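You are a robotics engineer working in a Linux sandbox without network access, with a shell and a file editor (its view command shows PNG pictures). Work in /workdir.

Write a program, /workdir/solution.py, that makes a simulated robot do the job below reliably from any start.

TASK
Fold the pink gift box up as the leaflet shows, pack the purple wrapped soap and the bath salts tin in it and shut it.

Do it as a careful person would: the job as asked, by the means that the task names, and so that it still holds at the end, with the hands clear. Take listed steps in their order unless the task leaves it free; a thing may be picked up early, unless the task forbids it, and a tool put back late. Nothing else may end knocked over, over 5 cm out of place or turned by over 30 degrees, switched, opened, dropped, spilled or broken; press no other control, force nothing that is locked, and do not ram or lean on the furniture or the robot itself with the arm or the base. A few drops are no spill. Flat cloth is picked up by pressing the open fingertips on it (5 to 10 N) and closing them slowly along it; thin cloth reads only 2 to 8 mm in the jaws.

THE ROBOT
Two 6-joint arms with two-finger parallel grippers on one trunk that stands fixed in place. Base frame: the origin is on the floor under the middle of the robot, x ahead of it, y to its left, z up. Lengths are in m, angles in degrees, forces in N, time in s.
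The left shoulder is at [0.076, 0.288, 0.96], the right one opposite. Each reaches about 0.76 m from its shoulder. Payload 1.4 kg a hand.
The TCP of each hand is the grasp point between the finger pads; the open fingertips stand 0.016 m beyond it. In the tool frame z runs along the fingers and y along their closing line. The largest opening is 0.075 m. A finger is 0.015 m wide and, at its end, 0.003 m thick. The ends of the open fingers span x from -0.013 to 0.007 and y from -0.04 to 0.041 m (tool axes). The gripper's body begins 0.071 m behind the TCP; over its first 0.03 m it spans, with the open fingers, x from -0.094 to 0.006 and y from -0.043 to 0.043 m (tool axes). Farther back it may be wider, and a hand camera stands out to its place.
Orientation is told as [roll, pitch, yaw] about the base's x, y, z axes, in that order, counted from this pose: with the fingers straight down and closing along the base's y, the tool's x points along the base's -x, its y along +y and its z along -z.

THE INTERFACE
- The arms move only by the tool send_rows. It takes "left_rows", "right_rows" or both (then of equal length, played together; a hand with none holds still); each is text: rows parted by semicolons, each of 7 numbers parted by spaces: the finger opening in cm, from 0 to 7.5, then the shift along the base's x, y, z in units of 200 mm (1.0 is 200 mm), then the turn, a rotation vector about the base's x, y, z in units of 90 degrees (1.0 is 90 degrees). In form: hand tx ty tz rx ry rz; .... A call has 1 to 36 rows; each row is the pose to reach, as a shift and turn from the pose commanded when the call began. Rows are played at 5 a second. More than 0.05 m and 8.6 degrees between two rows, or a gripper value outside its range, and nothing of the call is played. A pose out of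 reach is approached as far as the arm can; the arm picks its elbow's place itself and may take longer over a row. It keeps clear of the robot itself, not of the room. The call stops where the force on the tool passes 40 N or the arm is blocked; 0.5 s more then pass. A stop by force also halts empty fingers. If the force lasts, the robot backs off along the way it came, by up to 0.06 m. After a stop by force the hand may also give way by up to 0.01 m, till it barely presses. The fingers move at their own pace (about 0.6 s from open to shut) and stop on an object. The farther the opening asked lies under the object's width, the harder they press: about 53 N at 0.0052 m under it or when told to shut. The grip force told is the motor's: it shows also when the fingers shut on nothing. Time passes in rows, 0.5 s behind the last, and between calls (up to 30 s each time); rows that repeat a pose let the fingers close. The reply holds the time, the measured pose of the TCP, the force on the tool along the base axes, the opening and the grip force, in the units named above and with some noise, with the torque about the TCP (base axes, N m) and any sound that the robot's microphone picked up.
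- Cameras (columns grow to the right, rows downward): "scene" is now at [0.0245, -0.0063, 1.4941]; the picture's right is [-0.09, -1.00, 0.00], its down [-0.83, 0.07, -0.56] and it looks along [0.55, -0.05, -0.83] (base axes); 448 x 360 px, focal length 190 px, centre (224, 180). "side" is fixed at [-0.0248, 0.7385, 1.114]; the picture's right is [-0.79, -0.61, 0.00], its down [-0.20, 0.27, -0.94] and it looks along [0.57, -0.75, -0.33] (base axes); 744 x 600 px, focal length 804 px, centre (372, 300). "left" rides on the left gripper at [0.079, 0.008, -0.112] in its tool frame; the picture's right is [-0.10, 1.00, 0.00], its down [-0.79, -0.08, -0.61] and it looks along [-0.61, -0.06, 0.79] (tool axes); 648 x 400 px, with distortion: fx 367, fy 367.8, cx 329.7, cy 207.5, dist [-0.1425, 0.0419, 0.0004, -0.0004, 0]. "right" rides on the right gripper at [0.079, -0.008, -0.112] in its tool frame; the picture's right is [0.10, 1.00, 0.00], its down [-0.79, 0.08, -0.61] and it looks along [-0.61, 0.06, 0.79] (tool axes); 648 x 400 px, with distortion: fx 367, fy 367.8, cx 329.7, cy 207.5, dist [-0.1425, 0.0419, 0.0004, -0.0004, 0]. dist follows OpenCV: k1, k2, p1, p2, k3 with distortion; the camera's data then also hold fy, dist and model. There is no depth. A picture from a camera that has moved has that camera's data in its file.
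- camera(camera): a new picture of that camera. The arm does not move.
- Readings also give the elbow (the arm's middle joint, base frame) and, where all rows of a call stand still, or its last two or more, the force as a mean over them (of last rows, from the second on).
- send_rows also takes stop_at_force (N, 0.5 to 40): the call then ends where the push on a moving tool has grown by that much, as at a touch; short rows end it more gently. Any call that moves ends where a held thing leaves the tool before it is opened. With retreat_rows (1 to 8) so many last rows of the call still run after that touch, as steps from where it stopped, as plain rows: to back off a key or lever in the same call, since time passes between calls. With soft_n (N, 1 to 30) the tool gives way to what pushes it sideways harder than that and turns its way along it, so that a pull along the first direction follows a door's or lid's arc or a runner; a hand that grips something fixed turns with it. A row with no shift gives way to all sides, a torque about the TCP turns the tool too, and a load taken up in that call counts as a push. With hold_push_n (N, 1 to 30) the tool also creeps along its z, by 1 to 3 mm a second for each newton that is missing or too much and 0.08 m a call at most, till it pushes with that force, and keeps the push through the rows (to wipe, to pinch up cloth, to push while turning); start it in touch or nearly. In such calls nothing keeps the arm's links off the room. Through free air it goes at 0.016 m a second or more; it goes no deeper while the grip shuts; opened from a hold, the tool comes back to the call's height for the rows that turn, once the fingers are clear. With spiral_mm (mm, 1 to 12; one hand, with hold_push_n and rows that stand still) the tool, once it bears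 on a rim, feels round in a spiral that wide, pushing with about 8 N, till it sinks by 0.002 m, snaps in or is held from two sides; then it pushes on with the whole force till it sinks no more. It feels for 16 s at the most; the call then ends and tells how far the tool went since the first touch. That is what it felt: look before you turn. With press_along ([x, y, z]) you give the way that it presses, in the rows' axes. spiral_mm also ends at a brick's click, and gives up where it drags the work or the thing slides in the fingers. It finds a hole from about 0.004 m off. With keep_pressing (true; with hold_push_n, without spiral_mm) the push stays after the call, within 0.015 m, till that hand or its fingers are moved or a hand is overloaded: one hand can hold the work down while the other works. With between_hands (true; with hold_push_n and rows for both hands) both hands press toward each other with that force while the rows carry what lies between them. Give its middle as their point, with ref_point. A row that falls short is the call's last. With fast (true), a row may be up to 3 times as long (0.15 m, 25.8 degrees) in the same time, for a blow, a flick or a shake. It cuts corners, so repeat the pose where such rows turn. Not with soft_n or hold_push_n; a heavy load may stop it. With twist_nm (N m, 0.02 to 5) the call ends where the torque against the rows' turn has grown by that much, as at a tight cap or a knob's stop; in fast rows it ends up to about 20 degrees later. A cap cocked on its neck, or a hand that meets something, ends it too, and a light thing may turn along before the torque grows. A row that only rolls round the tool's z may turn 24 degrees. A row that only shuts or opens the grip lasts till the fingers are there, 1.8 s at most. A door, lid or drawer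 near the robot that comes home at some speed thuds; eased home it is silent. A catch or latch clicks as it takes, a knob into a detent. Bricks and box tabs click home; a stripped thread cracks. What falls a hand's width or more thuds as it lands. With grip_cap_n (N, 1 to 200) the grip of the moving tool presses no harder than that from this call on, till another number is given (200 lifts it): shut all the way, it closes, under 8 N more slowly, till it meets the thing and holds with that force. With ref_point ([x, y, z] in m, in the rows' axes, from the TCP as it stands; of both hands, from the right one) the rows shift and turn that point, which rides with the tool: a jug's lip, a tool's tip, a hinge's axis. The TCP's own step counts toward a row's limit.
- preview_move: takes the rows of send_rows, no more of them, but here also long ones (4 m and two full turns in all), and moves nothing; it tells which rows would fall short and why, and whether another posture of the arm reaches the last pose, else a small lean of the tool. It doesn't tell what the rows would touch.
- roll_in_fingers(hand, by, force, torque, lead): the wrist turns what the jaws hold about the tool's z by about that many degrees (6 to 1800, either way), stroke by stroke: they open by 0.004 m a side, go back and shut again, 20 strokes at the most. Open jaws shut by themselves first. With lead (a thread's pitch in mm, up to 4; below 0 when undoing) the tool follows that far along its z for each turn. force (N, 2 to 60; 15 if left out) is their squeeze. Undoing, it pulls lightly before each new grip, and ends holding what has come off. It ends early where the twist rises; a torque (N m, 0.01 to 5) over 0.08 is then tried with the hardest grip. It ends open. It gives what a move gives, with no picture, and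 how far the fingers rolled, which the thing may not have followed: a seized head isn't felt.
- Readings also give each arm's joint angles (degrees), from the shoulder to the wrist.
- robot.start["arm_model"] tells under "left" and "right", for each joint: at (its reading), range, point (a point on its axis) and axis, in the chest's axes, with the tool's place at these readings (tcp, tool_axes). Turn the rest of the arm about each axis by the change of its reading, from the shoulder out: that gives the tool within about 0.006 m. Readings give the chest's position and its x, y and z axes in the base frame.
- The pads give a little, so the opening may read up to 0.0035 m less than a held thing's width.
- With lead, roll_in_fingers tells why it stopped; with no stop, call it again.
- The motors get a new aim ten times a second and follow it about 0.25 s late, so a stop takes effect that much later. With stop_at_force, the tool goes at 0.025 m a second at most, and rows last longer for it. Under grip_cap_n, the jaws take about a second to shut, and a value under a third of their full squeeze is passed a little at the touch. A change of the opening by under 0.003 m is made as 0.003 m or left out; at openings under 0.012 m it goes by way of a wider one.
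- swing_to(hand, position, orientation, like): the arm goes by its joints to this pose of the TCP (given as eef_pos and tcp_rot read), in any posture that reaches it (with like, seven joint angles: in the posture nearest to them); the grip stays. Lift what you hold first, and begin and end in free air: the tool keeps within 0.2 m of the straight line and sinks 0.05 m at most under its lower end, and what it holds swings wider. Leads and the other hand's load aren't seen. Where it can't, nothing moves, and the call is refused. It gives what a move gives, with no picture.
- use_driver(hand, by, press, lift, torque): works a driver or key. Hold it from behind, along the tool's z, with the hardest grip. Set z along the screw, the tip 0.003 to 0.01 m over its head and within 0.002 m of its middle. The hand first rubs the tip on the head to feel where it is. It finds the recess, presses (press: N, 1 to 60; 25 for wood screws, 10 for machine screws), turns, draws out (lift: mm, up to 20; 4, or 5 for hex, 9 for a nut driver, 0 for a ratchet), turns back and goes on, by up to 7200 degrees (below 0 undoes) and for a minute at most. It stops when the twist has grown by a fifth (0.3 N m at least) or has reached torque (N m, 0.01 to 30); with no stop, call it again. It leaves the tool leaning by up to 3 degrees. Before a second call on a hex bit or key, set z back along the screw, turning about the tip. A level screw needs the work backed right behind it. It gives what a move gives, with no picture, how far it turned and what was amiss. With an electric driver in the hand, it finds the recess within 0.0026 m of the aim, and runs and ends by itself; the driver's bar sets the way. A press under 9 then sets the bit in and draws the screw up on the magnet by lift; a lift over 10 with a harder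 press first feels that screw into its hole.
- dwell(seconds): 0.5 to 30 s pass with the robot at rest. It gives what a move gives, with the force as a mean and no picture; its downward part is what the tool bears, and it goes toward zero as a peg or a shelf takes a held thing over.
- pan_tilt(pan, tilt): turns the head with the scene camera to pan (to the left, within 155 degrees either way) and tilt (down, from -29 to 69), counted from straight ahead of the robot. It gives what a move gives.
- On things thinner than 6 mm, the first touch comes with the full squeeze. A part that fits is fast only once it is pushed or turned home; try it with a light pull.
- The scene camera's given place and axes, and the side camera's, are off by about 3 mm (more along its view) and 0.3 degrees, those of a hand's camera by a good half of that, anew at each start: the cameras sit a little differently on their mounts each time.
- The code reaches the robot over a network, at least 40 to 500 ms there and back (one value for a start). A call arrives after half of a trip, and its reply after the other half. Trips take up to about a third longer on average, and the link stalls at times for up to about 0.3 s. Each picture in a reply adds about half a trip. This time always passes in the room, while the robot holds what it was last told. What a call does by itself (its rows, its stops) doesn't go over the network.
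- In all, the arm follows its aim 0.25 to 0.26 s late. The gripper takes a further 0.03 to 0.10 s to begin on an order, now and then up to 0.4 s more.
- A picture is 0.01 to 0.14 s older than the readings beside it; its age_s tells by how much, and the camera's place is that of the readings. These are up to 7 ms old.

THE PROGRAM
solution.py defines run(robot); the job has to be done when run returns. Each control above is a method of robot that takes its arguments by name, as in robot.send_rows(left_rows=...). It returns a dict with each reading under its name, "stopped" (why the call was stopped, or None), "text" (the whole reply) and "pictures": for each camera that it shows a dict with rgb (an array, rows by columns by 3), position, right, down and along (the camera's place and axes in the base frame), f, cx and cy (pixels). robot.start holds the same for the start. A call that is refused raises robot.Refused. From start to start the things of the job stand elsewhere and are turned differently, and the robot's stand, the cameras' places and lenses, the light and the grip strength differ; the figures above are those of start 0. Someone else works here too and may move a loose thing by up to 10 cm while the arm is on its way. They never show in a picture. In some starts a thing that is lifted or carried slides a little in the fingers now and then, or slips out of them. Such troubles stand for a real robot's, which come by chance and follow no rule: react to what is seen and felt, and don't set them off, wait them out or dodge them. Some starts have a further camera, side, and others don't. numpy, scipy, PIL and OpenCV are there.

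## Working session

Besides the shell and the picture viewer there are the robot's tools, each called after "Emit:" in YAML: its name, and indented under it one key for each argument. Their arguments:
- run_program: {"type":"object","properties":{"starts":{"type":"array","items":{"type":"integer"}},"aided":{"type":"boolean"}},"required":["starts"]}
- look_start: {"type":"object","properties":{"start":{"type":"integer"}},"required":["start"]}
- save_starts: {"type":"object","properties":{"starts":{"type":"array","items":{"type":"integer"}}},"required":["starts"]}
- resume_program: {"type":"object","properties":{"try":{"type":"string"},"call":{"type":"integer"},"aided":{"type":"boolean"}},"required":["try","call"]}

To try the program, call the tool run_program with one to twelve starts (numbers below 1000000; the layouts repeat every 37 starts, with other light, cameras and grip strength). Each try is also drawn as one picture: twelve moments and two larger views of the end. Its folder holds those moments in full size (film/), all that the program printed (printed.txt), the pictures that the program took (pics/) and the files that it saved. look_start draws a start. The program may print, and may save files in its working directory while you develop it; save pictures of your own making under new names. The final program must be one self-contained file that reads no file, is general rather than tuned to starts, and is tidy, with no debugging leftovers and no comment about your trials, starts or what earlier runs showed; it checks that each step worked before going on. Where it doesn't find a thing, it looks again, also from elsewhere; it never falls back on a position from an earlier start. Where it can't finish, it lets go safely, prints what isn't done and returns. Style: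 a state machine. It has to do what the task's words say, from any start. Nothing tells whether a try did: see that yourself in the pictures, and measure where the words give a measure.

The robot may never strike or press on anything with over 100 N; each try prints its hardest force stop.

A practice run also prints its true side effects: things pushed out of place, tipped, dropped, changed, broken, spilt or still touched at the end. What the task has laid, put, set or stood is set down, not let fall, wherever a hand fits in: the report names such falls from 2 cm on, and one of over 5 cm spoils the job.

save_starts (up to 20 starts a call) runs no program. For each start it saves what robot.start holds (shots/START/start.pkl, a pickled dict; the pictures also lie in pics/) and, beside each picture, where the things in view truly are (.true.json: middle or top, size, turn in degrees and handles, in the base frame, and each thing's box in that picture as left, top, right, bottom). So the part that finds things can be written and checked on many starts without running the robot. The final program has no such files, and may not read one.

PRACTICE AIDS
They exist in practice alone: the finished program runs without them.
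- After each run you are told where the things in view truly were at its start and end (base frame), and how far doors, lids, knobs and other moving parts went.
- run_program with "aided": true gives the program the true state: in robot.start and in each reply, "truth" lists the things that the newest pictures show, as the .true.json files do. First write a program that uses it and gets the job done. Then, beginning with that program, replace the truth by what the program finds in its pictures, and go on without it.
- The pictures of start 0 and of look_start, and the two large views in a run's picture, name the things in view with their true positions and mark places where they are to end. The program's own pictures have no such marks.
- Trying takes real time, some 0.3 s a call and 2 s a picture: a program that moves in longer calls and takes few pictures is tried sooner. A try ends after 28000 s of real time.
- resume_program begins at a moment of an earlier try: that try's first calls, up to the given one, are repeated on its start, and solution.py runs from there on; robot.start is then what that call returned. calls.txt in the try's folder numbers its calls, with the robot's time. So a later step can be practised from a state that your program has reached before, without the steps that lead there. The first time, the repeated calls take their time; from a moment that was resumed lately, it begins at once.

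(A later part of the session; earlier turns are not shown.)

```bash
cd /workdir; cat src/70_skills.py
```

```text
# ---------------------------------------------------------------- holding and moving the box
# A skill gives plans: the ways of its worker and its holder, then those of later steps that should suit the same place.
# An option o has a flip (which finger is the inner one), a tilt along its crease and a place y (mm) on it.

FLIPS = (1, -1)
TILTS = (-30, -15, 0, 15, 30)


def astride(H, o, plane, point, at=TIP):
    """The tool in a plane that stands on the crease H, with its point at on point (mm outward + 1j mm upward)."""
    F, tilt = bend(plane)[:3, :3], way(o.tilt)
    z, y = -(tilt.real * F[:, 0] + tilt.imag * F[:, 1]), o.flip * F[:, 2]
    R = H[:3, :3] @ np.array([np.cross(y, z), y, z]).T
    return frame(R, apply(H, np.array([point.real, o.y, point.imag]) * MM) - R @ at)


def inner_tip(o, opening):
    return TIP + EY * o.flip * opening / 2


def tip_at(R, point):
    return frame(R, point - R @ TIP)


@functools.cache
def postures():
    return [(lean, turn(np.radians(lean) * np.array([d.real, d.imag, 0])) @ turn(EZ * roll) @ DOWN)
            for lean in (0, 14, 28, 40, 52) for d in way(np.arange(16 if lean else 1) * 22.5) for roll in np.arange(12) * np.pi / 6]


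def fingertip_options():
    """Orientations, in the box's frame, for pushing with the shut fingertips."""
    return [SimpleNamespace(R=R, cost=lean / 300) for lean, R in postures()]


def side_options(sides, places, tilts=(-40, -20, 0, 20, 40)):
    """Grips on side walls. Places and tilts count toward the lid."""
    options = choices(side=sides, flip=FLIPS, tilt=tilts, y=places)
    for o in options:
        o.cost, rearward = abs(o.tilt) / 200, CREASES[o.side][1, 1]
        o.tilt, o.y = o.tilt * rearward, o.y * rearward
    return options


def on_side(box, o):
    return astride(box.hinge(o.side), o, box.angle[o.side], 30 * way(box.angle[o.side]))


def side_ways(options, boxes):
    """Ways to grip a side and keep it while the box passes through these states."""
    def trace(o):
        poses = [on_side(box, o) for box in boxes]
        o.support = apply(poses[0], TIP)
        return [backed(poses[0], 0.045), *poses]

    return Ways(options, trace, [boxes[0], *boxes], 0.026, touch=SIDES)


def take_hold(bench, o, pose_on, opening=0.028):
    bench.approach(o.arm, backed(pose_on(bench.box, o), 0.045), opening)
    o.arm.go(pose_on(bench.box, o), step=0.012, hold=1)
    o.arm.settle(1, 0.0015)
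    o.arm.go(Key(opening=0.0), hold=3)


def let_go(arm, opening=0.022, distance=0.05):
    arm.go(Key(opening=opening, push=NONE), hold=2, grip_cap_n=200)
    arm.go(backed(arm.aim(), distance), step=0.015)


def servo(rig, goals, trims, rounds=3, within=0.003):
    """Moves arms to their keys, and trims their pushes till their fingertips are there."""
    for _ in range(rounds):
        rig.move({arm: [key._replace(push=key.push + trims[arm])] for arm, key in goals.items()}, step=0.004)
        if max(np.linalg.norm(arm.miss()) for arm in goals) < within:
            break
        for arm in goals:
            trims[arm] = np.clip(trims[arm] + arm.miss() * [120, 120, 300], -4, 4)


class Carry:
    """Slides the box over the table, by a side wall or, while it is flat, under the open fingertips."""

    @staticmethod
    def pressing(box, o):
        R = box.place[:3, :3] @ turn(EZ * np.radians(o.roll)) @ turn(EY * np.radians(o.lean)) @ DOWN
        return tip_at(R, box.point(0, 0, 1.5))

    def grips(self, box):
        sides = [name for name in SIDES if box.angle[name] > 60]
        if sides:
            return side_ways(side_options(sides, (0,), np.arange(-40, 41, 20) - box.angle['base'] / 2), [box])

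        def trace(o):
            o.side, o.cost, o.support = None, abs(o.lean) / 150, box.point(0, 0, 0)
            return [self.pressing(box, o)]

        return Ways(choices(roll=range(0, 360, 30), lean=(-40, -20, 0, 20, 40)), trace, [box], 0.075, touch=('base',))

    def do(self, bench, o):
        arm = o.arm
        if o.side:
            take_hold(bench, o, on_side)
            pose = arm.aim()
            arm.go(*(raised(move @ pose, 0.003) for move in o.moves), o.moves[-1] @ pose, step=0.015, turn_step=3.5, carrying=True)
            let_go(arm)
        else:
            bench.approach(arm, raised(self.pressing(bench.box, o), 0.06), 0.075)
            pose = self.pressing(bench.box, o)
            arm.go(raised(pose, 0.01), step=0.015)
            arm.go(pose, Key(push=-9 * EZ), step=0.004)
            drags = np.diff([apply(move @ pose, TIP) for move in o.moves], axis=0)
            arm.go(*(Key(move @ pose, push=-9 * EZ + 3 * drag / (np.linalg.norm(drag) + 0.003))
                     for move, drag in zip(o.moves[1:], drags)), step=0.012, turn_step=2.5, hold=1)
            bench.box = bench.box.at(shift(-arm.miss() * [1, 1, 0]) @ bench.box.place)
            arm.go(Key(arm.pose(), push=-4 * EZ), Key(push=NONE), raised(arm.pose(), 0.07), step=0.015)
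        bench.box = bench.box.at(o.moves[-1] @ bench.box.place)


# ---------------------------------------------------------------- folding

class Stroke:
    """Pins the card with one fingertip and folds a flap with the other.

    A low flap is pinched by its edge, and rises as the hand leans. It springs back by more than half, but after a stroke
    or two it is steep enough to slide on the pad, and the closing finger sweeps it over.
    """
    # Length of the flap, places along it, and how far it must go over in order to rest where it should.
    FLAPS = {'side': (51.2, (-36, -12, 12, 36), 137), 'wing': (43.4, (-12, 0, 12), 166), 'flap': (42.4, (-24, 0, 24), 108)}
    # The hand's outward lean (its dip) when the outer fingertip grazes the table, and when it is beyond the table's edge.
    GRAZE, BEYOND = 2.8, 8
    PATIENCE = 12

    def __init__(self, name):
        self.name, self.label = name, f'fold the {name}'
        self.length, self.places, self.top = self.FLAPS[name.split()[-1]]

    def edge(self, angle, behind):
        """The flap's edge as seen from a pin that is so far behind the crease (mm outward + 1j mm upward)."""
        return (self.length - 1.5j) * way(angle) + behind - 1.5j

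    def behind(self, angle, opening):
        return opening - self.edge(angle, 0).real

    @staticmethod
    def rest(angle):
        """Where a flap comes to rest that was folded so far."""
        return 0.62 * (angle - 10)

    def lift(self, start, dip, most, behind):
        """Steps of the flap's angle, the hand's lean and its opening (mm), while the edge sticks to the pad."""
        angles = np.linspace(start, start + 75, 151)
        edges = self.edge(angles, behind)
        leans = np.degrees(np.angle(edges) - np.arcsin(np.clip((edges[0] * way(dip)).imag / np.abs(edges), -1, 1)))
        return np.c_[angles, leans, (edges * way(-leans)).real][leans <= most][::-10][::-1]

    def sweep(self, start, most, behind):
        """The same while the edge slides up the pad, till at last the fingertip bears on the flap's back."""
        steps = []
        for angle in np.linspace(start, self.top, int(max(self.top - start, 0) / 5) + 2):
            lean = np.clip(angle - 80, 0, most)
            opening = (self.edge(angle, behind) * way(-lean)).real
            if angle > 90 + lean:
                opening = (behind * way(angle).imag + 1.5 + 1.5 * way(angle).real) / way(angle - lean).imag
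            if steps and (opening < 7 or angle > 90 + lean and abs(opening * way(lean) - behind) < 13):
                break
            steps.append((angle, lean, opening))
        return np.array(steps)

    def pin(self, box):
        return -23 * EZ - 4 * box.hinge(self.name)[:3, 0]

    def key(self, box, o, lean, opening, height=0, wider=0):
        pose = astride(box.hinge(self.name), o, 90 + lean, -o.behind - 0.3 * wider + 1.5j, inner_tip(o, (opening + wider) * MM))
        return Key(backed(pose, height * MM), (opening + wider) * MM)

    def opened(self, box, o, height=0):
        """The open hand astride the flap."""
        opening = self.edge(box.angle[self.name], o.behind).real
        return self.key(box, o, -o.dip, opening, height, min(74.5 - opening, 18))

    def hovering(self, box, o):
        return self.opened(box, o, 32 + self.edge(box.angle[self.name], 0).imag)

    def plans(self, bench):
        box, mosts = bench.box, (20, 28, 36, 44)
        start, H = box.angle[self.name], box.hinge(self.name)
        behind, dips = min(52, self.behind(start, 64)), (0,) if start > 20 else (self.GRAZE, self.BEYOND)
        paths = {(dip, most): self.sweep(start, most, behind) if start > 25 else self.lift(start, dip, most, behind)
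                 for dip in dips for most in mosts}

        def trace(o):
            o.behind, path = behind, paths[o.dip, o.most]
            gain = self.rest(path[-1, 0]) - start
            o.cost = abs(o.tilt) / 150 + abs(o.y) / 500 + o.most / 1000 + 0.5 * (o.dip == self.GRAZE and start < 12)
            o.cost += (self.top - path[-1, 0]) / 60 if start > 25 else np.interp(gain, (2, 5, 9, 17), (3, 0.6, 0.3, 0))
            pin, near, far = (apply(H, np.array([(x - behind, o.y + y, 0) for y in (-7, 7)]) * MM) for x in (0, 60, 76))
            o.support = [pin.mean(0), far.mean(0)] if o.dip == self.GRAZE else pin
            if o.dip == self.BEYOND:
                o.void = near
            return [self.hovering(box, o).pose, *(self.key(box, o, *path[i, 1:]).pose for i in (0, len(path) // 2, -1))]

        return [[Ways(choices(flip=FLIPS, tilt=TILTS, y=self.places, dip=dips, most=mosts), trace, [box] * 4, 0.065,
                      skip=family(self.name) | {parent(self.name)}, press=self.pin(box))]]

    def felt(self, box, o):
        """The hand's lean, and how far its pin is behind the crease (mm), as the arm's readings have them."""
        pose = inv(box.hinge(self.name)) @ o.arm.pose()
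        return np.degrees(np.arctan2(pose[0, 2], -pose[2, 2])), -apply(pose, inner_tip(o, o.arm.width()))[0] / MM

    def pin_down(self, box, o, aim):
        """Sets the pin on the card. A grazing fingertip is trimmed till it is on the table, yet light enough to slide."""
        arm, lean = o.arm, -o.dip
        arm.go(self.opened(box, o, 8)._replace(push=NONE), step=0.015, hold=1)
        arm.settle(1, 0.002)
        arm.contact = inner_tip(o, arm.opening)
        arm.go(self.opened(box, o), Key(push=self.pin(box)), step=0.004)
        o.behind += np.clip(self.felt(box, o)[1] - o.behind, -6, 7)
        NOTE('down', self, o, box)
        for _ in range(4 if o.dip == self.GRAZE else 0):
            error = aim - self.felt(box, o)[0]
            if abs(error) > 0.6:
                lean += np.clip(error, -0.9, 0.9)
                arm.go(self.key(box, o, lean, arm.opening / MM))
        return lean

    def squeeze(self, box, o, steps, **options):
        """Moves through steps of lean and opening while the pad bears on the edge with a force that the pin can hold."""
        o.arm.contact = inner_tip(o, steps[0][1] * MM)
        keys = [self.key(box, o, lean, opening)._replace(opening=(opening - 7) * MM) for lean, opening in steps]
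        o.arm.go(*keys, step=0.02, turn_step=8, grip_cap_n=10, **options)

    def do(self, bench, o):
        arm = o.arm
        bench.approach(arm, *self.hovering(bench.box, o)[:2])
        box, start = bench.box, bench.box.angle[self.name]
        lean = self.pin_down(box, o, bench.random.uniform(-1.9, -1.3))
        bench.expect({self.name: start}, high=50)
        if start < 42:
            self.squeeze(box, o, [(lean, self.edge(start if o.dip else 52, o.behind).real)], hold=4 if o.dip else 7)
            NOTE('seize', self, o, box)
        if start >= 42 or not o.dip and arm.width() / MM < self.edge(48, o.behind).real:
            path = self.sweep(max(start, 65), o.most, o.behind)
            arm.contact = inner_tip(o, path[:, 2].mean() * MM)
            arm.go(*(self.key(box, o, *step) for step in path[:, 1:]), step=0.02, turn_step=8, hold=2, grip_cap_n=200)
        else:
            o.behind = np.clip(self.behind(start, arm.width() / MM), o.behind - 5, o.behind + 5)
            path = self.lift(start, o.dip, o.most, o.behind)
            self.squeeze(box, o, path[1:, 1:], hold=1)
        top, lean, opening = path[-1]
        NOTE(f'top {top:.0f}', self, o, box)
        bench.expect({self.name: max(start, self.rest(top))}, high=20)
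        bench.rig.wait(15 if top > self.top - 15 else 4)
        back = np.linspace((lean, opening), (min(lean, 12), min(self.edge(start, o.behind).real + 15, 74)), 7)[1:]
        arm.go(*(self.key(box, o, *step) for step in back), Key(push=NONE), self.key(box, o, *back[-1], 70))


class Ear:
    """One hand holds the opposite side while the other turns an ear in."""
    PATIENCE = 4

    def __init__(self, name, top):
        self.name, self.top, self.label = name, top, f'fold the {name}'

    def on_ear(self, box, o, angle=None):
        angle = box.angle[self.name] if angle is None else angle
        return astride(box.hinge(self.name), o, angle, 44 * way(angle))

    def plans(self, bench):
        box, up = bench.box, np.sign(bench.box.hinge(self.name)[2, 1])
        angles = np.linspace(box.angle[self.name], self.top, 6)

        def trace(o):
            poses = [self.on_ear(box, o, angle) for angle in angles]
            # The finger that ends between the ear and the side needs room there, and more if its broad half is toward the crease.
            broad = poses[0][:3, 0] @ (box.hinge(self.name) @ bend(angles[0]))[:3, 0] > 0
            from_crease = 44 + 26 / np.tan(np.radians(o.tilt * up)) - (15 if broad else 6.5)
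            o.cost = abs(o.tilt * up - 85) / 100 + float(shortfall((from_crease * way(self.top).imag - 9) / 3))
            return [backed(poses[0], 0.045), *poses]

        worker = Ways(choices(flip=FLIPS, tilt=up * np.array([55, 65, 75, 85, 95, 105, 115]), y=[3 * up]), trace, [box] * 7, 0.02,
                      skip=(self.name, parent(self.name)))
        return [[worker, side_ways(side_options([opposite(parent(self.name))], (-25, 0, 20)), [box])]]

    def do(self, bench, o, holder):
        take_hold(bench, holder, on_side)
        take_hold(bench, o, self.on_ear, 0.024)
        box, rest = bench.box, 0.56 * self.top
        bench.expect({self.name: rest}, high=20)
        o.arm.go(*(self.on_ear(box, o, angle) for angle in np.linspace(box.angle[self.name], self.top, 30)[1:]), hold=1)
        bench.rig.wait(15)
        o.arm.go(*(self.on_ear(box, o, angle) for angle in np.linspace(self.top, rest, 12)[1:]))
        let_go(o.arm, 0.02)
        let_go(holder.arm)


def tuck_in(arm, pose_at):
    """Squeezes the rolled front wall, which brings its tabs over their slots, and drags them in with the sliding pads."""
    for height in (24, 12, 24, 8, 22):
        arm.go(Key(pose_at(height), 0.018, NONE), step=0.004, hold=1, grip_cap_n=200)
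        arm.go(Key(opening=0.0), hold=5)
        if arm.width() < 0.012:
            before = arm.pose()[2, 3]
            arm.go(Key(push=-20 * EZ), hold=1)
            for force in (16, 10, 6):
                arm.go(Key(), hold=3, grip_cap_n=force)
            arm.go(Key(arm.pose(), push=NONE))
            if arm.pose()[2, 3] < before - 0.006:
                return


class RollFront:
    """Raises the front wall and rolls it over the ears, in one sweep of a fingertip.

    A step is the inner fingertip's place (mm), the hand's plane, its opening (mm) and its push, all round the front crease.
    """
    label, PATIENCE = 'roll the front wall in', 5
    ROLLED = dict(zip(FRONT, (90, 76, 103)))
    SPRUNG = [dict(zip(FRONT, (wall, curl, curl))) for wall in (25, 47, 68) for curl in (5, 28, 52, 85)]
    NARROWING = (-25 + 24j, 90, 25, 0), (-19 + 24j, 90, 18, 0)

    @staticmethod
    def curled(box):
        return box.angle['wall top'] + box.angle['inner wall'] > 70

    @staticmethod
    def over(curl):
        reach, opening = (np.interp(curl, (0, 45, 105, 120, 150), values) for values in ((36, 36, 36, 37, 44), (0, 55, 55, 52, 37)))
        return 51.1j + 6.7 * way(90 + curl / 2) + (reach - 3j) * way(90 + curl), 90, opening, 5j * way(90 + curl)

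    @staticmethod
    def cupping(wall, off=0, back=0):
        """The outer fingertip is behind a curled wall, and the inner one on the curl."""
        plane = max(45, wall - 12)
        outer = (np.interp(wall - plane, (3, 12), (44, 37)) - (3 + off) * 1j) * way(wall) + back * way(plane)
        return outer + (48 + off) * way(plane + 90), plane, 45 + off, 2.5j * way(wall) * (not off)

    def steps(self, box):
        """The steps that get behind the wall, those that raise it most of the way, and those that bring its top over."""
        wall = box.angle['front wall']
        if self.curled(box):
            return ([self.cupping(wall, 6, back) for back in (50, 20, 0)], [self.cupping(a) for a in np.linspace(wall, 78, 5)],
                    [self.cupping(a) for a in (84, 91)])
        up = [((90 - 3j) * way(a), 55 + 35 * max(0, a - 30) / 60, 0, 2.2j * way(a)) for a in range(15, 91, 15)]
        return ([(point, 55, 0, 0) for point in (150 + 60j, 135 + 40j, 115 + 14j, 88 + 8j)], up[:5],
                up[5:] + [self.over(curl) for curl in range(15, 91, 15)])

    @staticmethod
    def key(H, o, point, plane, opening, push):
        pose = astride(H, o, plane, point, inner_tip(o, (opening + 3) * MM))
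        return Key(pose, opening * MM, H[:3, :3] @ [np.real(push), 0, np.imag(push)])

    def plans(self, bench):
        box, (under, up, over) = bench.box, self.steps(bench.box)
        sweep = [under[0], under[-1], up[2], over[0], self.over(60), self.over(105), (-10 + 10j, 90, 7, 0)]

        def trace(o):
            o.cost = abs(o.tilt) / 60 + abs(o.y) / 150
            return [self.key(box.hinge('front wall'), o, *step).pose for step in sweep]

        worker = Ways(choices(flip=FLIPS, tilt=TILTS, y=(-30, -15, 0, 15, 30)), trace, [box] * len(sweep), 0.045,
                      skip=(*FRONT, *FRONT_EARS, 'base'))
        holds = side_options(SIDES, (0, 10, 20))
        for o in holds:
            o.cost += max(72 - box.angle[opposite(o.side)], 0) / 8 * (box.angle[opposite(o.side)] < box.angle[o.side])
        rolling = [box.bent({**dict.fromkeys(SIDES + FRONT_EARS, 89), **dict(zip(FRONT, (90, curl, 8)))}) for curl in (0, 15, 30, 55, 90)]
        return [[worker, side_ways(holds, [box, box.bent({'base': 10}), *rolling])]]

    def do(self, bench, o, holder):
        """The held side leans out, so that the rising wall gets under its ear, and is then stood up for the roll."""
        def place():
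            moved = other.pose() @ inv(other.aim()) @ offset @ box.place
            return lying(*moved[:2, 3], heading(moved))

        def keys(*steps):
            return [self.key(box.at(place()).hinge('front wall'), o, *step) for step in steps]

        arm, other, curled = o.arm, holder.arm, self.curled(bench.box)
        take_hold(bench, holder, on_side)
        bench.box = bench.box.bent({holder.side: 85 if curled else 73})
        other.go(Key(on_side(bench.box, holder), push=-2 * EZ), step=0.005)
        bench.approach(arm, *self.key(bench.box.hinge('front wall'), o, *self.steps(bench.box)[0][0])[:2])
        box, level, offset = bench.box, other.aim(), other.aim() @ inv(other.pose())
        under, up, over = self.steps(box)
        bench.expect({**self.ROLLED, **dict.fromkeys(FRONT_EARS + SIDES, 88)},
                     *({**dict.fromkeys(FRONT_EARS + SIDES, 77), **front} for front in self.SPRUNG),
                     {name: box.angle[name] for name in FRONT + FRONT_EARS + SIDES}, low=-10, high=10)
        under = keys(*under[1:])
        if box.angle['front wall'] < 20:
            other.go(box.bent({'base': 10}).frames['base'] @ inv(box.frames['base']) @ level, turn_step=3, hold=1)
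        arm.go(*under, step=0.012)
        other.go(level, Key(push=-10 * EZ), turn_step=3)
        arm.go(*keys(*up), step=0.008)
        other.go(on_side(box.bent({holder.side: 89}), holder) @ inv(on_side(box, holder)) @ level, turn_step=3)
        arm.go(*keys(*over), step=0.008, hold=1)
        if np.linalg.norm(arm.miss()[:2]) > 0.025:
            raise Setback('the front wall is stuck')
        for curl in (105, 120, 135, 150):
            for down in (5, 5, 8, 12, 16, 20):
                arm.go(*keys((*self.over(curl)[:3], -1j * down)), step=0.008, hold=1)
                if arm.miss()[2] > -0.005:
                    break
                arm.go(*keys((*self.over(curl - 25)[:3], -2j)), step=0.008)
        arm.go(*keys(*self.NARROWING), step=0.004, hold=1)
        bench.box = bench.box.at(place())
        tuck_in(arm, lambda height: LockFront.pose(bench.box, o, -3.4 + height * 1j))
        let_go(arm, 0.03, 0.085)
        let_go(other)


class LockFront:
    """Presses on the rolled wall till its tabs are home. While they have not clicked, it is squeezed first."""
    label, PATIENCE = 'click the front wall home', 5

    @staticmethod
    def pose(box, o, point):
        return astride(box.hinge('front wall'), o, 90, point)

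    def plans(self, bench):
        def trace(o):
            o.cost, o.support = abs(o.tilt) / 50, bench.box.point(0, -67, 0)
            return [self.pose(bench.box, o, -4 + height * 1j) for height in (90, 55, 12)]

        return [[Ways(choices(flip=FLIPS, tilt=TILTS, y=[0]), trace, [bench.box] * 3, 0.03, skip=FRONT + FRONT_EARS)]]

    def do(self, bench, o):
        def pose(point):
            return self.pose(bench.box, o, point)

        arm, across = o.arm, bench.box.place[:3, 1]
        bench.approach(arm, pose(-4 + 90j), 0.036)
        bench.expect(dict.fromkeys(FRONT, 90), RollFront.ROLLED, *RollFront.SPRUNG, low=-20, high=20)
        if bench.rig.clicks < 2:
            arm.go(pose(-4 + 60j), pose(-3.4 + 24j), step=0.012, hold=1)
            arm.settle()
            tuck_in(arm, lambda height: pose(-3.4 + height * 1j))
            bench.box = bench.box.at(shift((apply(arm.pose(), TIP) - bench.box.point(0, -68.1, 0)) @ across * across) @ bench.box.place)
            arm.go(Key(opening=0.024), hold=2, grip_cap_n=200)
        arm.go(pose(-4 + 74j), step=0.015, hold=1)
        arm.go(Key(opening=0.0), hold=3)
        arm.go(pose(-5 + 57j), step=0.005, hold=1)
        arm.settle()
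        arm.go(pose(-5 + 53j), step=0.003)
        for force in (10, 20):
            arm.go(Key(push=-force * EZ), hold=2)
        arm.go(Key(push=NONE), pose(-5 + 100j))
        bench.pressed += 1


class RaiseBack:
    """Folds the back wall up by pinning the lid and tipping the rest over onto it. The lid stays flat for its own folds."""
    label, PATIENCE = 'fold the back wall up', 4

    @staticmethod
    def tipped(box, angle):
        return box.bent({'base': angle, 'back wall': 0, 'lid': 0})

    def pushing(self, box, o, angle, off=0):
        R = box.place[:3, :3] @ turn(-EX * np.radians(0.4 * angle)) @ o.R
        return tip_at(R, self.tipped(box, angle).behind('front wall', 0, -107.5, off))

    @staticmethod
    def pinning(box, o, height=0):
        return tip_at(box.place[:3, :3] @ o.R, box.point(0, 200, 1.5 + height, 'lid'))

    def plans(self, bench):
        box = bench.box
        angles = np.linspace(box.angle['base'] + box.angle['back wall'], 90, 5)

        def pin(o):
            o.support = box.point(0, 200, 0)
            return [self.pinning(box, o, 60), self.pinning(self.tipped(box, 90), o)]

        worker = Ways(fingertip_options(), lambda o: [self.pushing(box, o, angles[0], 25), *(self.pushing(box, o, a) for a in angles)],
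                      [self.tipped(box, a) for a in (angles[0], *angles)], 0.0, touch=FRONT)
        return [[worker, Ways(fingertip_options()[::2], pin, [box, self.tipped(box, 90)], 0.0, touch=('lid',))]]

    def do(self, bench, o, holder):
        arm, other = o.arm, holder.arm
        bench.approach(other, self.pinning(bench.box, holder, 60), 0.0)
        box = bench.box
        start = box.angle['base'] + box.angle['back wall']
        states = [box.bent({'back wall': box.angle['back wall'] * t, 'lid': box.angle['lid'] * t}) for t in (1, 0.7, 0.4, 0)]
        other.go(self.pinning(box, holder, 8), step=0.02)
        other.go(*(self.pinning(state, holder) for state in states), Key(push=-15 * EZ), step=0.005)
        bench.box = self.tipped(box, start)
        bench.approach(arm, self.pushing(box, o, start, 25), 0.0)
        box = bench.box
        bench.fixed['back wall'] = 0
        bench.expect({'base': 50, 'lid': 1}, {'base': 0, 'back wall': 40, 'lid': 3}, low=-20, high=20)

        def key(angle):
            return Key(self.pushing(box, o, angle), push=self.tipped(box, angle).frames['base'][:3, 1] * (1 + 5 * angle / 90))

        arm.go(*(key(angle) for angle in np.linspace(start, 90, 10)), step=0.01)
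        servo(bench.rig, {arm: key(91)}, {arm: NONE}, 5)
        bench.rig.wait(25)
        arm.go(*(Key(self.pushing(box, o, angle), push=NONE) for angle in (80, 65, 50, 40)), self.pushing(box, o, 40, 30), step=0.01)
        other.go(Key(push=NONE), self.pinning(box, holder, 60), step=0.02)


class SetDown:
    """Stands the tipped box on its base again."""
    label, PATIENCE = 'stand the box on its base', 3

    @staticmethod
    def states(box, count):
        return [box.bent({'base': box.angle['base'] * (1 - t), 'back wall': box.angle['base'] * t}) for t in np.linspace(0, 1, count)]

    def plans(self, bench):
        return [[side_ways(side_options(SIDES, (-20, 0), (-45, -35, -25, -15)), self.states(bench.box, 3))]]

    def do(self, bench, o):
        take_hold(bench, o, on_side)
        states = self.states(bench.box, 8)
        bench.fixed['base'], bench.box = 0, states[-1]
        bench.expect({name: bench.box.angle[name] for name in ('back wall', 'lid')}, states[0].angle, low=-20, high=10)
        o.arm.go(*(on_side(state, o) for state in states[1:]), turn_step=3, hold=1)
        let_go(o.arm)
```

```bash
cd /workdir; cat src/75_pack.py src/80_job.py
```

```text
# ---------------------------------------------------------------- packing and shutting

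class Pack:
    """Lifts a gift and sets it down in its half of the box."""
    PATIENCE = 5

    def __init__(self, gift):
        self.gift, self.label = gift, f'pack the {gift.name}'

    def grip(self, o):
        """The tool's pose on the gift, and the gift's place in the tool once the pads have squared it up."""
        gift, level = self.gift, turn(EZ * np.radians(o.roll))
        R = turn(EY * np.radians(o.lean)) @ DOWN
        canted = gift.place[:3, :3] @ level @ turn(EX * np.radians(o.cant))
        deep = gift.size[2] - 0.004 - gift.size[1] / 2 * abs(way(o.cant).imag) - 0.005 * abs(way(o.lean).imag)
        pose = tip_at(canted @ R, gift.place[:3, 3] - EZ * deep)
        return pose, inv(pose) @ frame(canted, gift.place[:3, 3])

    def takes(self, bench):
        gift = self.gift

        def trace(o):
            pose, o.cost = self.grip(o)[0], abs(o.cant) / 40 + abs(o.lean) / 150
            return [raised(backed(pose, 0.02), 0.04), pose]

        options = choices(roll=range(0, 360, 20 if gift.round else 180), lean=(0, -12, 12, -25, 25, -38, 38),
                          cant=(0,) if gift.round else (0, -6, 6, -12, 12))
        touch = ('base',) if bench.holds(gift) else ()
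        ways = Ways(options, trace, [bench.box] * 2, 0.068, touch, ignore=('tray', gift.name))
        return [o for arm in bench.arms.values() for o in bench.planner.picks(ways, arm, np.eye(4))]

    def setting(self, box, o):
        spot = np.array([o.half * (36 if self.gift.round else 31), 5, 2.5]) * MM + EZ * self.gift.size[2]
        return box.place @ frame(turn(EZ * np.radians(o.end)), spot) @ inv(self.grip(o)[1])

    def ways(self, bench):
        halves = [-np.sign(gift.spot[0]) for gift in bench.gifts if gift.spot is not None] or (1, -1)
        options = [SimpleNamespace(roll=o.roll, lean=o.lean, cant=o.cant, cost=o.cost, hand=o.arm.hand, half=half, end=end)
                   for o in self.takes(bench) for half in halves for end in ((0, 180) if self.gift.round else (90, -90))]

        def trace(o):
            pose = self.setting(bench.box, o)
            o.support = apply(pose, TIP)
            return [raised(pose, 0.062), pose]

        return Ways(options, trace, [bench.box] * 2, self.gift.size[1] + 0.01, touch=('base',))

    def plans(self, bench):
        return [[self.ways(bench)], *Shut().plans(bench)]

    def aim(self, bench, o):
        """Hovers over the gift, and follows it till the hand's camera has it where it is expected."""
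        gift = self.gift
        for _ in range(3):
            bench.travel(o.arm, raised(backed(self.grip(o)[0], 0.02), 0.04))
            before, found = gift.place, gift.find([o.arm.picture()], gift.place[:3, 3], 0.025)
            change = 0 if gift.round or found is None else (heading(found) - heading(before) + 90) % 180 - 90
            if found is None or abs(change) > 15:
                break
            gift.place = lying(*found[:2, 3], heading(before) + change, found[2, 3])
            if np.linalg.norm(found[:3, 3] - before[:3, 3]) < 0.01:
                return
        raise Setback(f'the {gift.name} is not where it was')

    def do(self, bench, o):
        arm, gift = o.arm, self.gift
        bench.approach(arm, raised(self.setting(bench.box, o), 0.08), 0.068)
        seen_at_box = arm.chain
        bench.planner.things.pop(gift.name, None)
        bench.hunted = gift
        self.aim(bench, o)
        pose, held = self.grip(o)
        arm.go(backed(pose, 0.02), pose, step=0.012, hold=1)
        arm.settle()
        arm.go(Key(opening=0.0), hold=7, grip_cap_n=gift.force)
        if not -0.006 < arm.width() - gift.size[1] < 0.009:
            raise Setback(f'the {gift.name} is not in the fingers')
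        arm.load = apply(held, Block(np.eye(4), -gift.size * [0.5, 0.5, 1], gift.size * [0.5, 0.5, 0]).grid(3))
        arm.go(raised(pose, 0.03), step=0.012, carrying=True)
        pose = self.setting(bench.box, o)
        bench.travel(arm, raised(pose, 0.062))
        arm.chain = seen_at_box
        arm.go(raised(pose, 0.05), pose, step=0.01, hold=1, carrying=True)
        arm.go(Key(push=-2 * EZ), hold=1, carrying=True)
        if arm.miss()[2] < -0.012:
            arm.go(Key(raised(pose, 0.062), push=NONE), step=0.012, carrying=True)
            bench.travel(arm, raised(self.grip(o)[0], 0.03))
            raise Setback(f'the {gift.name} does not go in')
        arm.load, gift.place = None, pose @ held
        arm.go(Key(opening=gift.size[1] + 0.01, push=NONE), hold=3, grip_cap_n=200)
        arm.go(raised(pose, 0.08), step=0.015)


class Pull:
    """Hooks a gift that is too far off to be gripped, and draws it nearer."""
    PATIENCE = 3

    def __init__(self, gift):
        self.gift, self.label = gift, f'draw the {gift.name} nearer'

    def poses(self, o):
        place = self.gift.place @ frame(turn(EZ * np.radians(o.roll)))
        R = place[:3, :3] @ turn(EX * np.radians(o.lean)) @ turn(EZ * o.flip * np.pi / 2) @ DOWN
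        return [tip_at(R, apply(place, np.array([0, y, z]) * MM)) for y, z in ((42, 30), (42, -11), (-30, -11), (-20, 30))]

    def plans(self, bench):
        def trace(o):
            o.cost = o.lean / 150
            return self.poses(o)

        away = [roll for roll in (0, 180) if self.gift.place[:2, 1] @ self.gift.place[:2, 3] * way(roll).real > 0]
        return [[Ways(choices(roll=away, flip=FLIPS, lean=(10, 20, 30, 40, 50)), trace, [bench.box] * 4, 0.045, ignore=('tray', self.gift.name))]]

    def do(self, bench, o):
        poses, bench.hunted = self.poses(o), self.gift
        bench.travel(o.arm, poses[0], 0.045)
        o.arm.go(*poses[1:], step=0.008)


class Shut:
    """One hand swings the lid over, while the other keeps the box from sliding and then tucks the flap in."""
    label, PATIENCE = 'shut the lid', 6
    # Angles of the back wall and the lid, the place on the lid that is pushed (mm), and the hand's lean.
    SWING = [(72, 18, 110, 35), (84, 28, 92, 35), (90, 40, 72, 35), (90, 52, 65, 35), (90, 63, 64, 35),
             (90, 72, 65, 30), (90, 80, 66, 26), (90, 90, 66, 21)]

    @staticmethod
    def state(box, wall, lid, flap=None):
        return box.bent({'back wall': wall, 'lid': lid, 'flap': box.angle['flap'] if flap is None else flap})

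    def swing(self, box):
        """States of the box, with the place of the leading fingertip and the lean of its hand."""
        wall, lid = box.angle['back wall'], box.angle['lid']
        if lid > 25:
            first = [(box, box.behind('lid', 0, 190, off), 35) for off in (45, 12, -2)]
        else:
            half = self.state(box, max(wall, (wall + 72) / 2), max(lid, (lid + 18) / 2))
            first = [(state, state.point(0, 255.6, -1.5, 'lid') + box.place[:3, :3] @ [0, off, -0.015], 35)
                     for state, off in ((box, 0.04), (box, 0.01), (half, 0.008))]
        states = [self.state(box, max(w, wall), max(a, min(lid, 63))) for w, a, _, _ in self.SWING]
        return first + [(state, state.behind('lid', 0, 122.7 + (y if lid <= 25 else min(y, 67)), -2), lean)
                        for state, (_, _, y, lean) in zip(states, self.SWING)]

    @staticmethod
    def pushing(box, o, point, lean):
        H = box.hinge('back wall')
        x, _, z = apply(inv(H), point) / MM
        return astride(H, o, 90 - lean, x + 1j * z, inner_tip(o, 0.078))

    def tuck(self, box):
        """States of the box, with the place of the shut fingertips."""
        over, on_flap = self.state(box, 90, 63), [self.state(box, 90, *angles) for angles in ((63,), (63, 85), (63, 114), (72, 110))]
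        return ([(box, box.point(0, -100, 60))] + [(over, box.point(0, y, z)) for y, z in ((-77, 42), (-112, 55), (-110, 105))]
                + [(state, state.behind('flap', 0, 284.6, off)) for state, off in zip(on_flap, (6, 0, 0, 0))])

    def plans(self, bench):
        box = bench.box
        swing, tuck = self.swing(box), self.tuck(box)
        swing = swing[:8:-1] + swing[:9]

        def trace(o):
            o.cost, o.support = abs(o.tilt) / 150, box.point(0, 0, 0)
            return [self.pushing(box, o, point, lean) for _, point, lean in swing]

        holder = Ways(choices(flip=FLIPS, tilt=TILTS, y=[0]), trace, [state for state, _, _ in swing], 0.075,
                      skip=(*BACK_EARS, 'back wall', 'lid', 'flap'))
        worker = Ways(fingertip_options(), lambda o: [tip_at(box.place[:3, :3] @ o.R, point) for _, point in tuck],
                      [state for state, _ in tuck], 0.0, touch=('flap', *FRONT))
        return [[worker, holder]]

    @staticmethod
    def sink(arm):
        """Presses harder, little by little, till the fingertip is down at its aim."""
        while arm.miss()[2] < 0 and arm.push[2] > -9:
            arm.go(Key(push=arm.push - EZ), hold=1)

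    def do(self, bench, o, holder):
        arm, other, rig = o.arm, holder.arm, bench.rig
        R = bench.box.place[:3, :3] @ o.R
        bench.approach(arm, tip_at(R, self.tuck(bench.box)[0][1]), 0.0)
        bench.approach(other, self.pushing(bench.box, holder, *self.swing(bench.box)[0][1:]), 0.075)
        box = bench.box
        swing = [self.pushing(box, holder, point, lean) for _, point, lean in self.swing(box)]
        tuck, back, rest = [tip_at(R, point) for _, point in self.tuck(box)], box.place[:3, 1], box.angle['flap']
        bench.expect({'back wall': 89, 'lid': 91, 'flap': 87}, {'back wall': 52, 'lid': 45, 'flap': rest},
                     {'back wall': 85, 'lid': 65, 'flap': rest}, low=-15, high=8)
        arm.go(tuck[1], step=0.01)
        other.contact = inner_tip(holder, 0.075)
        other.go(swing[1], step=0.01)
        pushes = ((0.5, 0), (1, 0), (1.5, 0), (2, 0.5), (1.5, 1), (1, 1.5))
        other.go(*(Key(pose, push=-back * a - EZ * b) for pose, (a, b) in zip(swing[2:], pushes)), Key(push=-1.5 * EZ), step=0.008, hold=1)
        arm.go(*tuck[2:5], step=0.012)
        other.contact, trims = inner_tip(holder, -0.075), {arm: NONE, other: NONE}
        for lid, flap, pose in [(63, angle, swing[7]) for angle in np.linspace(rest, 114, 5)[1:]] + [(72, 112, swing[8])]:
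            state = self.state(box, 90, lid, flap)
            push = state.frames['flap'][:3, 2] * 0.1 * (flap - rest)
            servo(rig, {arm: Key(tip_at(R, state.behind('flap', 0, 284.6)), push=push),
                        other: Key(pose, push=-back * (0.5 + 0.8 * push @ back) - 1.5 * EZ)}, trims)
        other.contact = inner_tip(holder, 0.075)
        other.go(Key(swing[9], push=other.push * [1, 1, 0] - 3 * EZ), step=0.004, hold=1)
        self.sink(other)
        rig.move({arm: [Key(push=NONE), shift(-0.03 * back) @ arm.aim()], other: [Key(push=other.push * EZ - back), Key()]}, step=0.01)
        other.go(Key(swing[10], push=-back - 2.5 * EZ), step=0.004, hold=2)
        self.sink(other)
        rig.wait(30)
        other.go(Key(push=NONE), backed(other.aim(), 0.05), step=0.01)
# ---------------------------------------------------------------- the state machine

class Job:
    """Each state is a method that returns the next state."""

    def __init__(self, robot):
        self.bench = Bench(Rig(robot))
        self.tries, self.before, self.met = collections.Counter(), {}, set()
        self.skills, self.skill, self.picks, self.leg = [], None, None, None
        self.legs = self.setbacks = self.surveys = 0

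    def run(self):
        state = self.start
        while state:
            try:
                state = state()
            except (Setback, ArithmeticError, LookupError, ValueError, cv2.error) as setback:
                state = self.after(setback, state)

    def after(self, setback, state):
        """The state to go on with when another has failed."""
        print(f'Setback: {setback}')
        self.setbacks += 1
        if state == self.give_up:
            return None
        if self.setbacks > 30:
            return self.give_up
        return self.survey if state in (self.start, self.survey, self.look, self.recover) else self.recover

    def start(self):
        for arm in self.bench.arms.values():
            arm.swing(HOME[arm.hand])
        return self.survey

    def survey(self):
        bench = self.bench
        self.surveys += 1
        if self.surveys > 8:
            return self.give_up
        if bench.planner:
            bench.clear_hands()
        bench.survey((4, -12, 18)[(self.surveys - 1) % 3])
        if not any(arm.calibrated for arm in bench.arms.values()):
            bench.calibrate(bench.arms['left' if bench.box.place[1, 3] > 0 else 'right'])
        return self.look

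    def look(self):
        self.bench.look()
        if self.bench.hunted:
            self.bench.find(self.bench.hunted)
        return self.choose

    def stalled(self, name):
        """Whether the last try at a fold added nothing."""
        before = self.before.get(f'fold the {name}')
        return before and self.bench.box.angle[name] < before.angle[name] + 2

    def folded(self, name, good, fair, least, patience):
        """Whether a fold will do. It should rest at good. Fair is enough once it has stalled, and least when tries are spent."""
        spent = name in self.met or self.tries[f'fold the {name}'] >= patience
        if self.bench.box.angle[name] >= (least if spent else fair if self.stalled(name) else good):
            self.met.add(name)
            return True
        return False

    def open_steps(self):
        """The skills that would further the first step of the leaflet that is not done."""
        bench, angle = self.bench, self.bench.box.angle
        if not bench.locked():
            if angle['front wall'] >= 80:
                return [LockFront()]
            return ([Stroke(name) for name in SIDES if not self.folded(name, 75, 66, 55, 8)]
                    or [Ear(name, 112) for name in FRONT_EARS if not self.folded(name, 52, 46, 38, 2)]
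                    + [Ear(name, 156) for name in BACK_EARS if not self.folded(name, 83, 75, 62, 2)]
                    or [RollFront()])
        on_lid = ([Stroke(name) for name in WINGS if not self.folded(name, 87, 83, 80, 9)]
                  or [Stroke(name) for name in ['flap'] if not self.folded(name, 50, 45, 40, 8)])
        if on_lid:
            return on_lid if angle['base'] > 25 else [RaiseBack()]
        if angle['base'] > 10:
            return [SetDown()]
        loose = [gift for gift in bench.gifts if gift.spot is None]
        for gift in loose:
            if gift.place is None:
                bench.find(gift)
        if loose:
            packs = [Pack(gift) for gift in loose]
            return [pack for pack in packs if any(o.cost < 0.9 for o in pack.takes(bench))][:1] or [Pull(loose[0])]
        return [] if angle['back wall'] > 80 and angle['lid'] > 82 else [Shut()]

    def rate(self, skill):
        """A skill's plans, what they cost where the box now is, and what its earlier tries add to that."""
        plans = skill.plans(self.bench)
        bests = [self.bench.planner.best(roles) for roles in plans]
        return SimpleNamespace(skill=skill, plans=plans, picks=bests[0][1], cost=sum(min(cost, 9) for cost, _ in bests),
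                               wear=0.15 * self.tries[skill.label])

    def choose(self):
        """Picks the next skill, keeping to the one in hand while it gets on, and has the box moved if that helps."""
        bench = self.bench
        self.skills = self.open_steps()
        if not self.skills:
            return self.finish
        skills = [skill for skill in self.skills if self.tries[skill.label] < skill.PATIENCE]
        if not skills:
            return self.give_up
        if self.skill and (self.legs or not self.stalled(getattr(self.skill, 'name', None))):
            skills = [skill for skill in skills if skill.label == self.skill.label] or skills
        wishes = [self.rate(skill) for skill in skills]
        best = min(wishes, key=lambda wish: wish.cost + wish.wear)
        self.skill, self.picks = best.skill, best.picks
        if best.cost > 0.5 * sum(map(len, best.plans)) and not isinstance(self.skill, Pull) and self.legs < (2 if self.picks else 6):
            wish, self.leg = bench.planner.station(bench.box, wishes, Carry().grips(bench.box), min(best.cost, 6) + best.wear - 0.1)
            if wish:
                self.skill = wish.skill
                return self.carry
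        if not self.picks:
            self.tries[self.skill.label] += 1
            raise Setback(f'no way to {self.skill.label}')
        return self.work

    def prepare(self, arms):
        """Calibrates the arms that are new to the work and parks the idle one. Tells whether the plan still holds."""
        new = [arm for arm in arms if not arm.calibrated]
        for arm in new:
            self.bench.calibrate(arm)
        self.bench.park(*(arm for arm in self.bench.arms.values() if arm is not arms[-1]))
        return not new

    def carry(self):
        if not self.prepare([self.leg.arm]):
            return self.choose
        self.legs += 1
        Carry().do(self.bench, self.leg)
        return self.look

    def work(self):
        if not self.prepare([o.arm for o in self.picks]):
            return self.choose
        self.legs = 0
        self.tries[self.skill.label] += 1
        self.before[self.skill.label] = self.bench.box
        self.skill.do(self.bench, *self.picks)
        return self.look

    def recover(self):
        self.bench.release()
        return self.look

    def finish(self):
        self.bench.clear_hands()
        self.bench.rig.wait(20)
        self.bench.look()
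        if self.open_steps():
            return self.choose
        self.bench.clear_hands()
        print('The box is folded, packed and shut.')

    def give_up(self):
        print('Not done:', ', '.join(skill.label for skill in self.skills) or 'finding the box', 'and all that follows.')
        self.bench.release()
        self.bench.clear_hands()


def run(robot):
    Job(robot).run()
```

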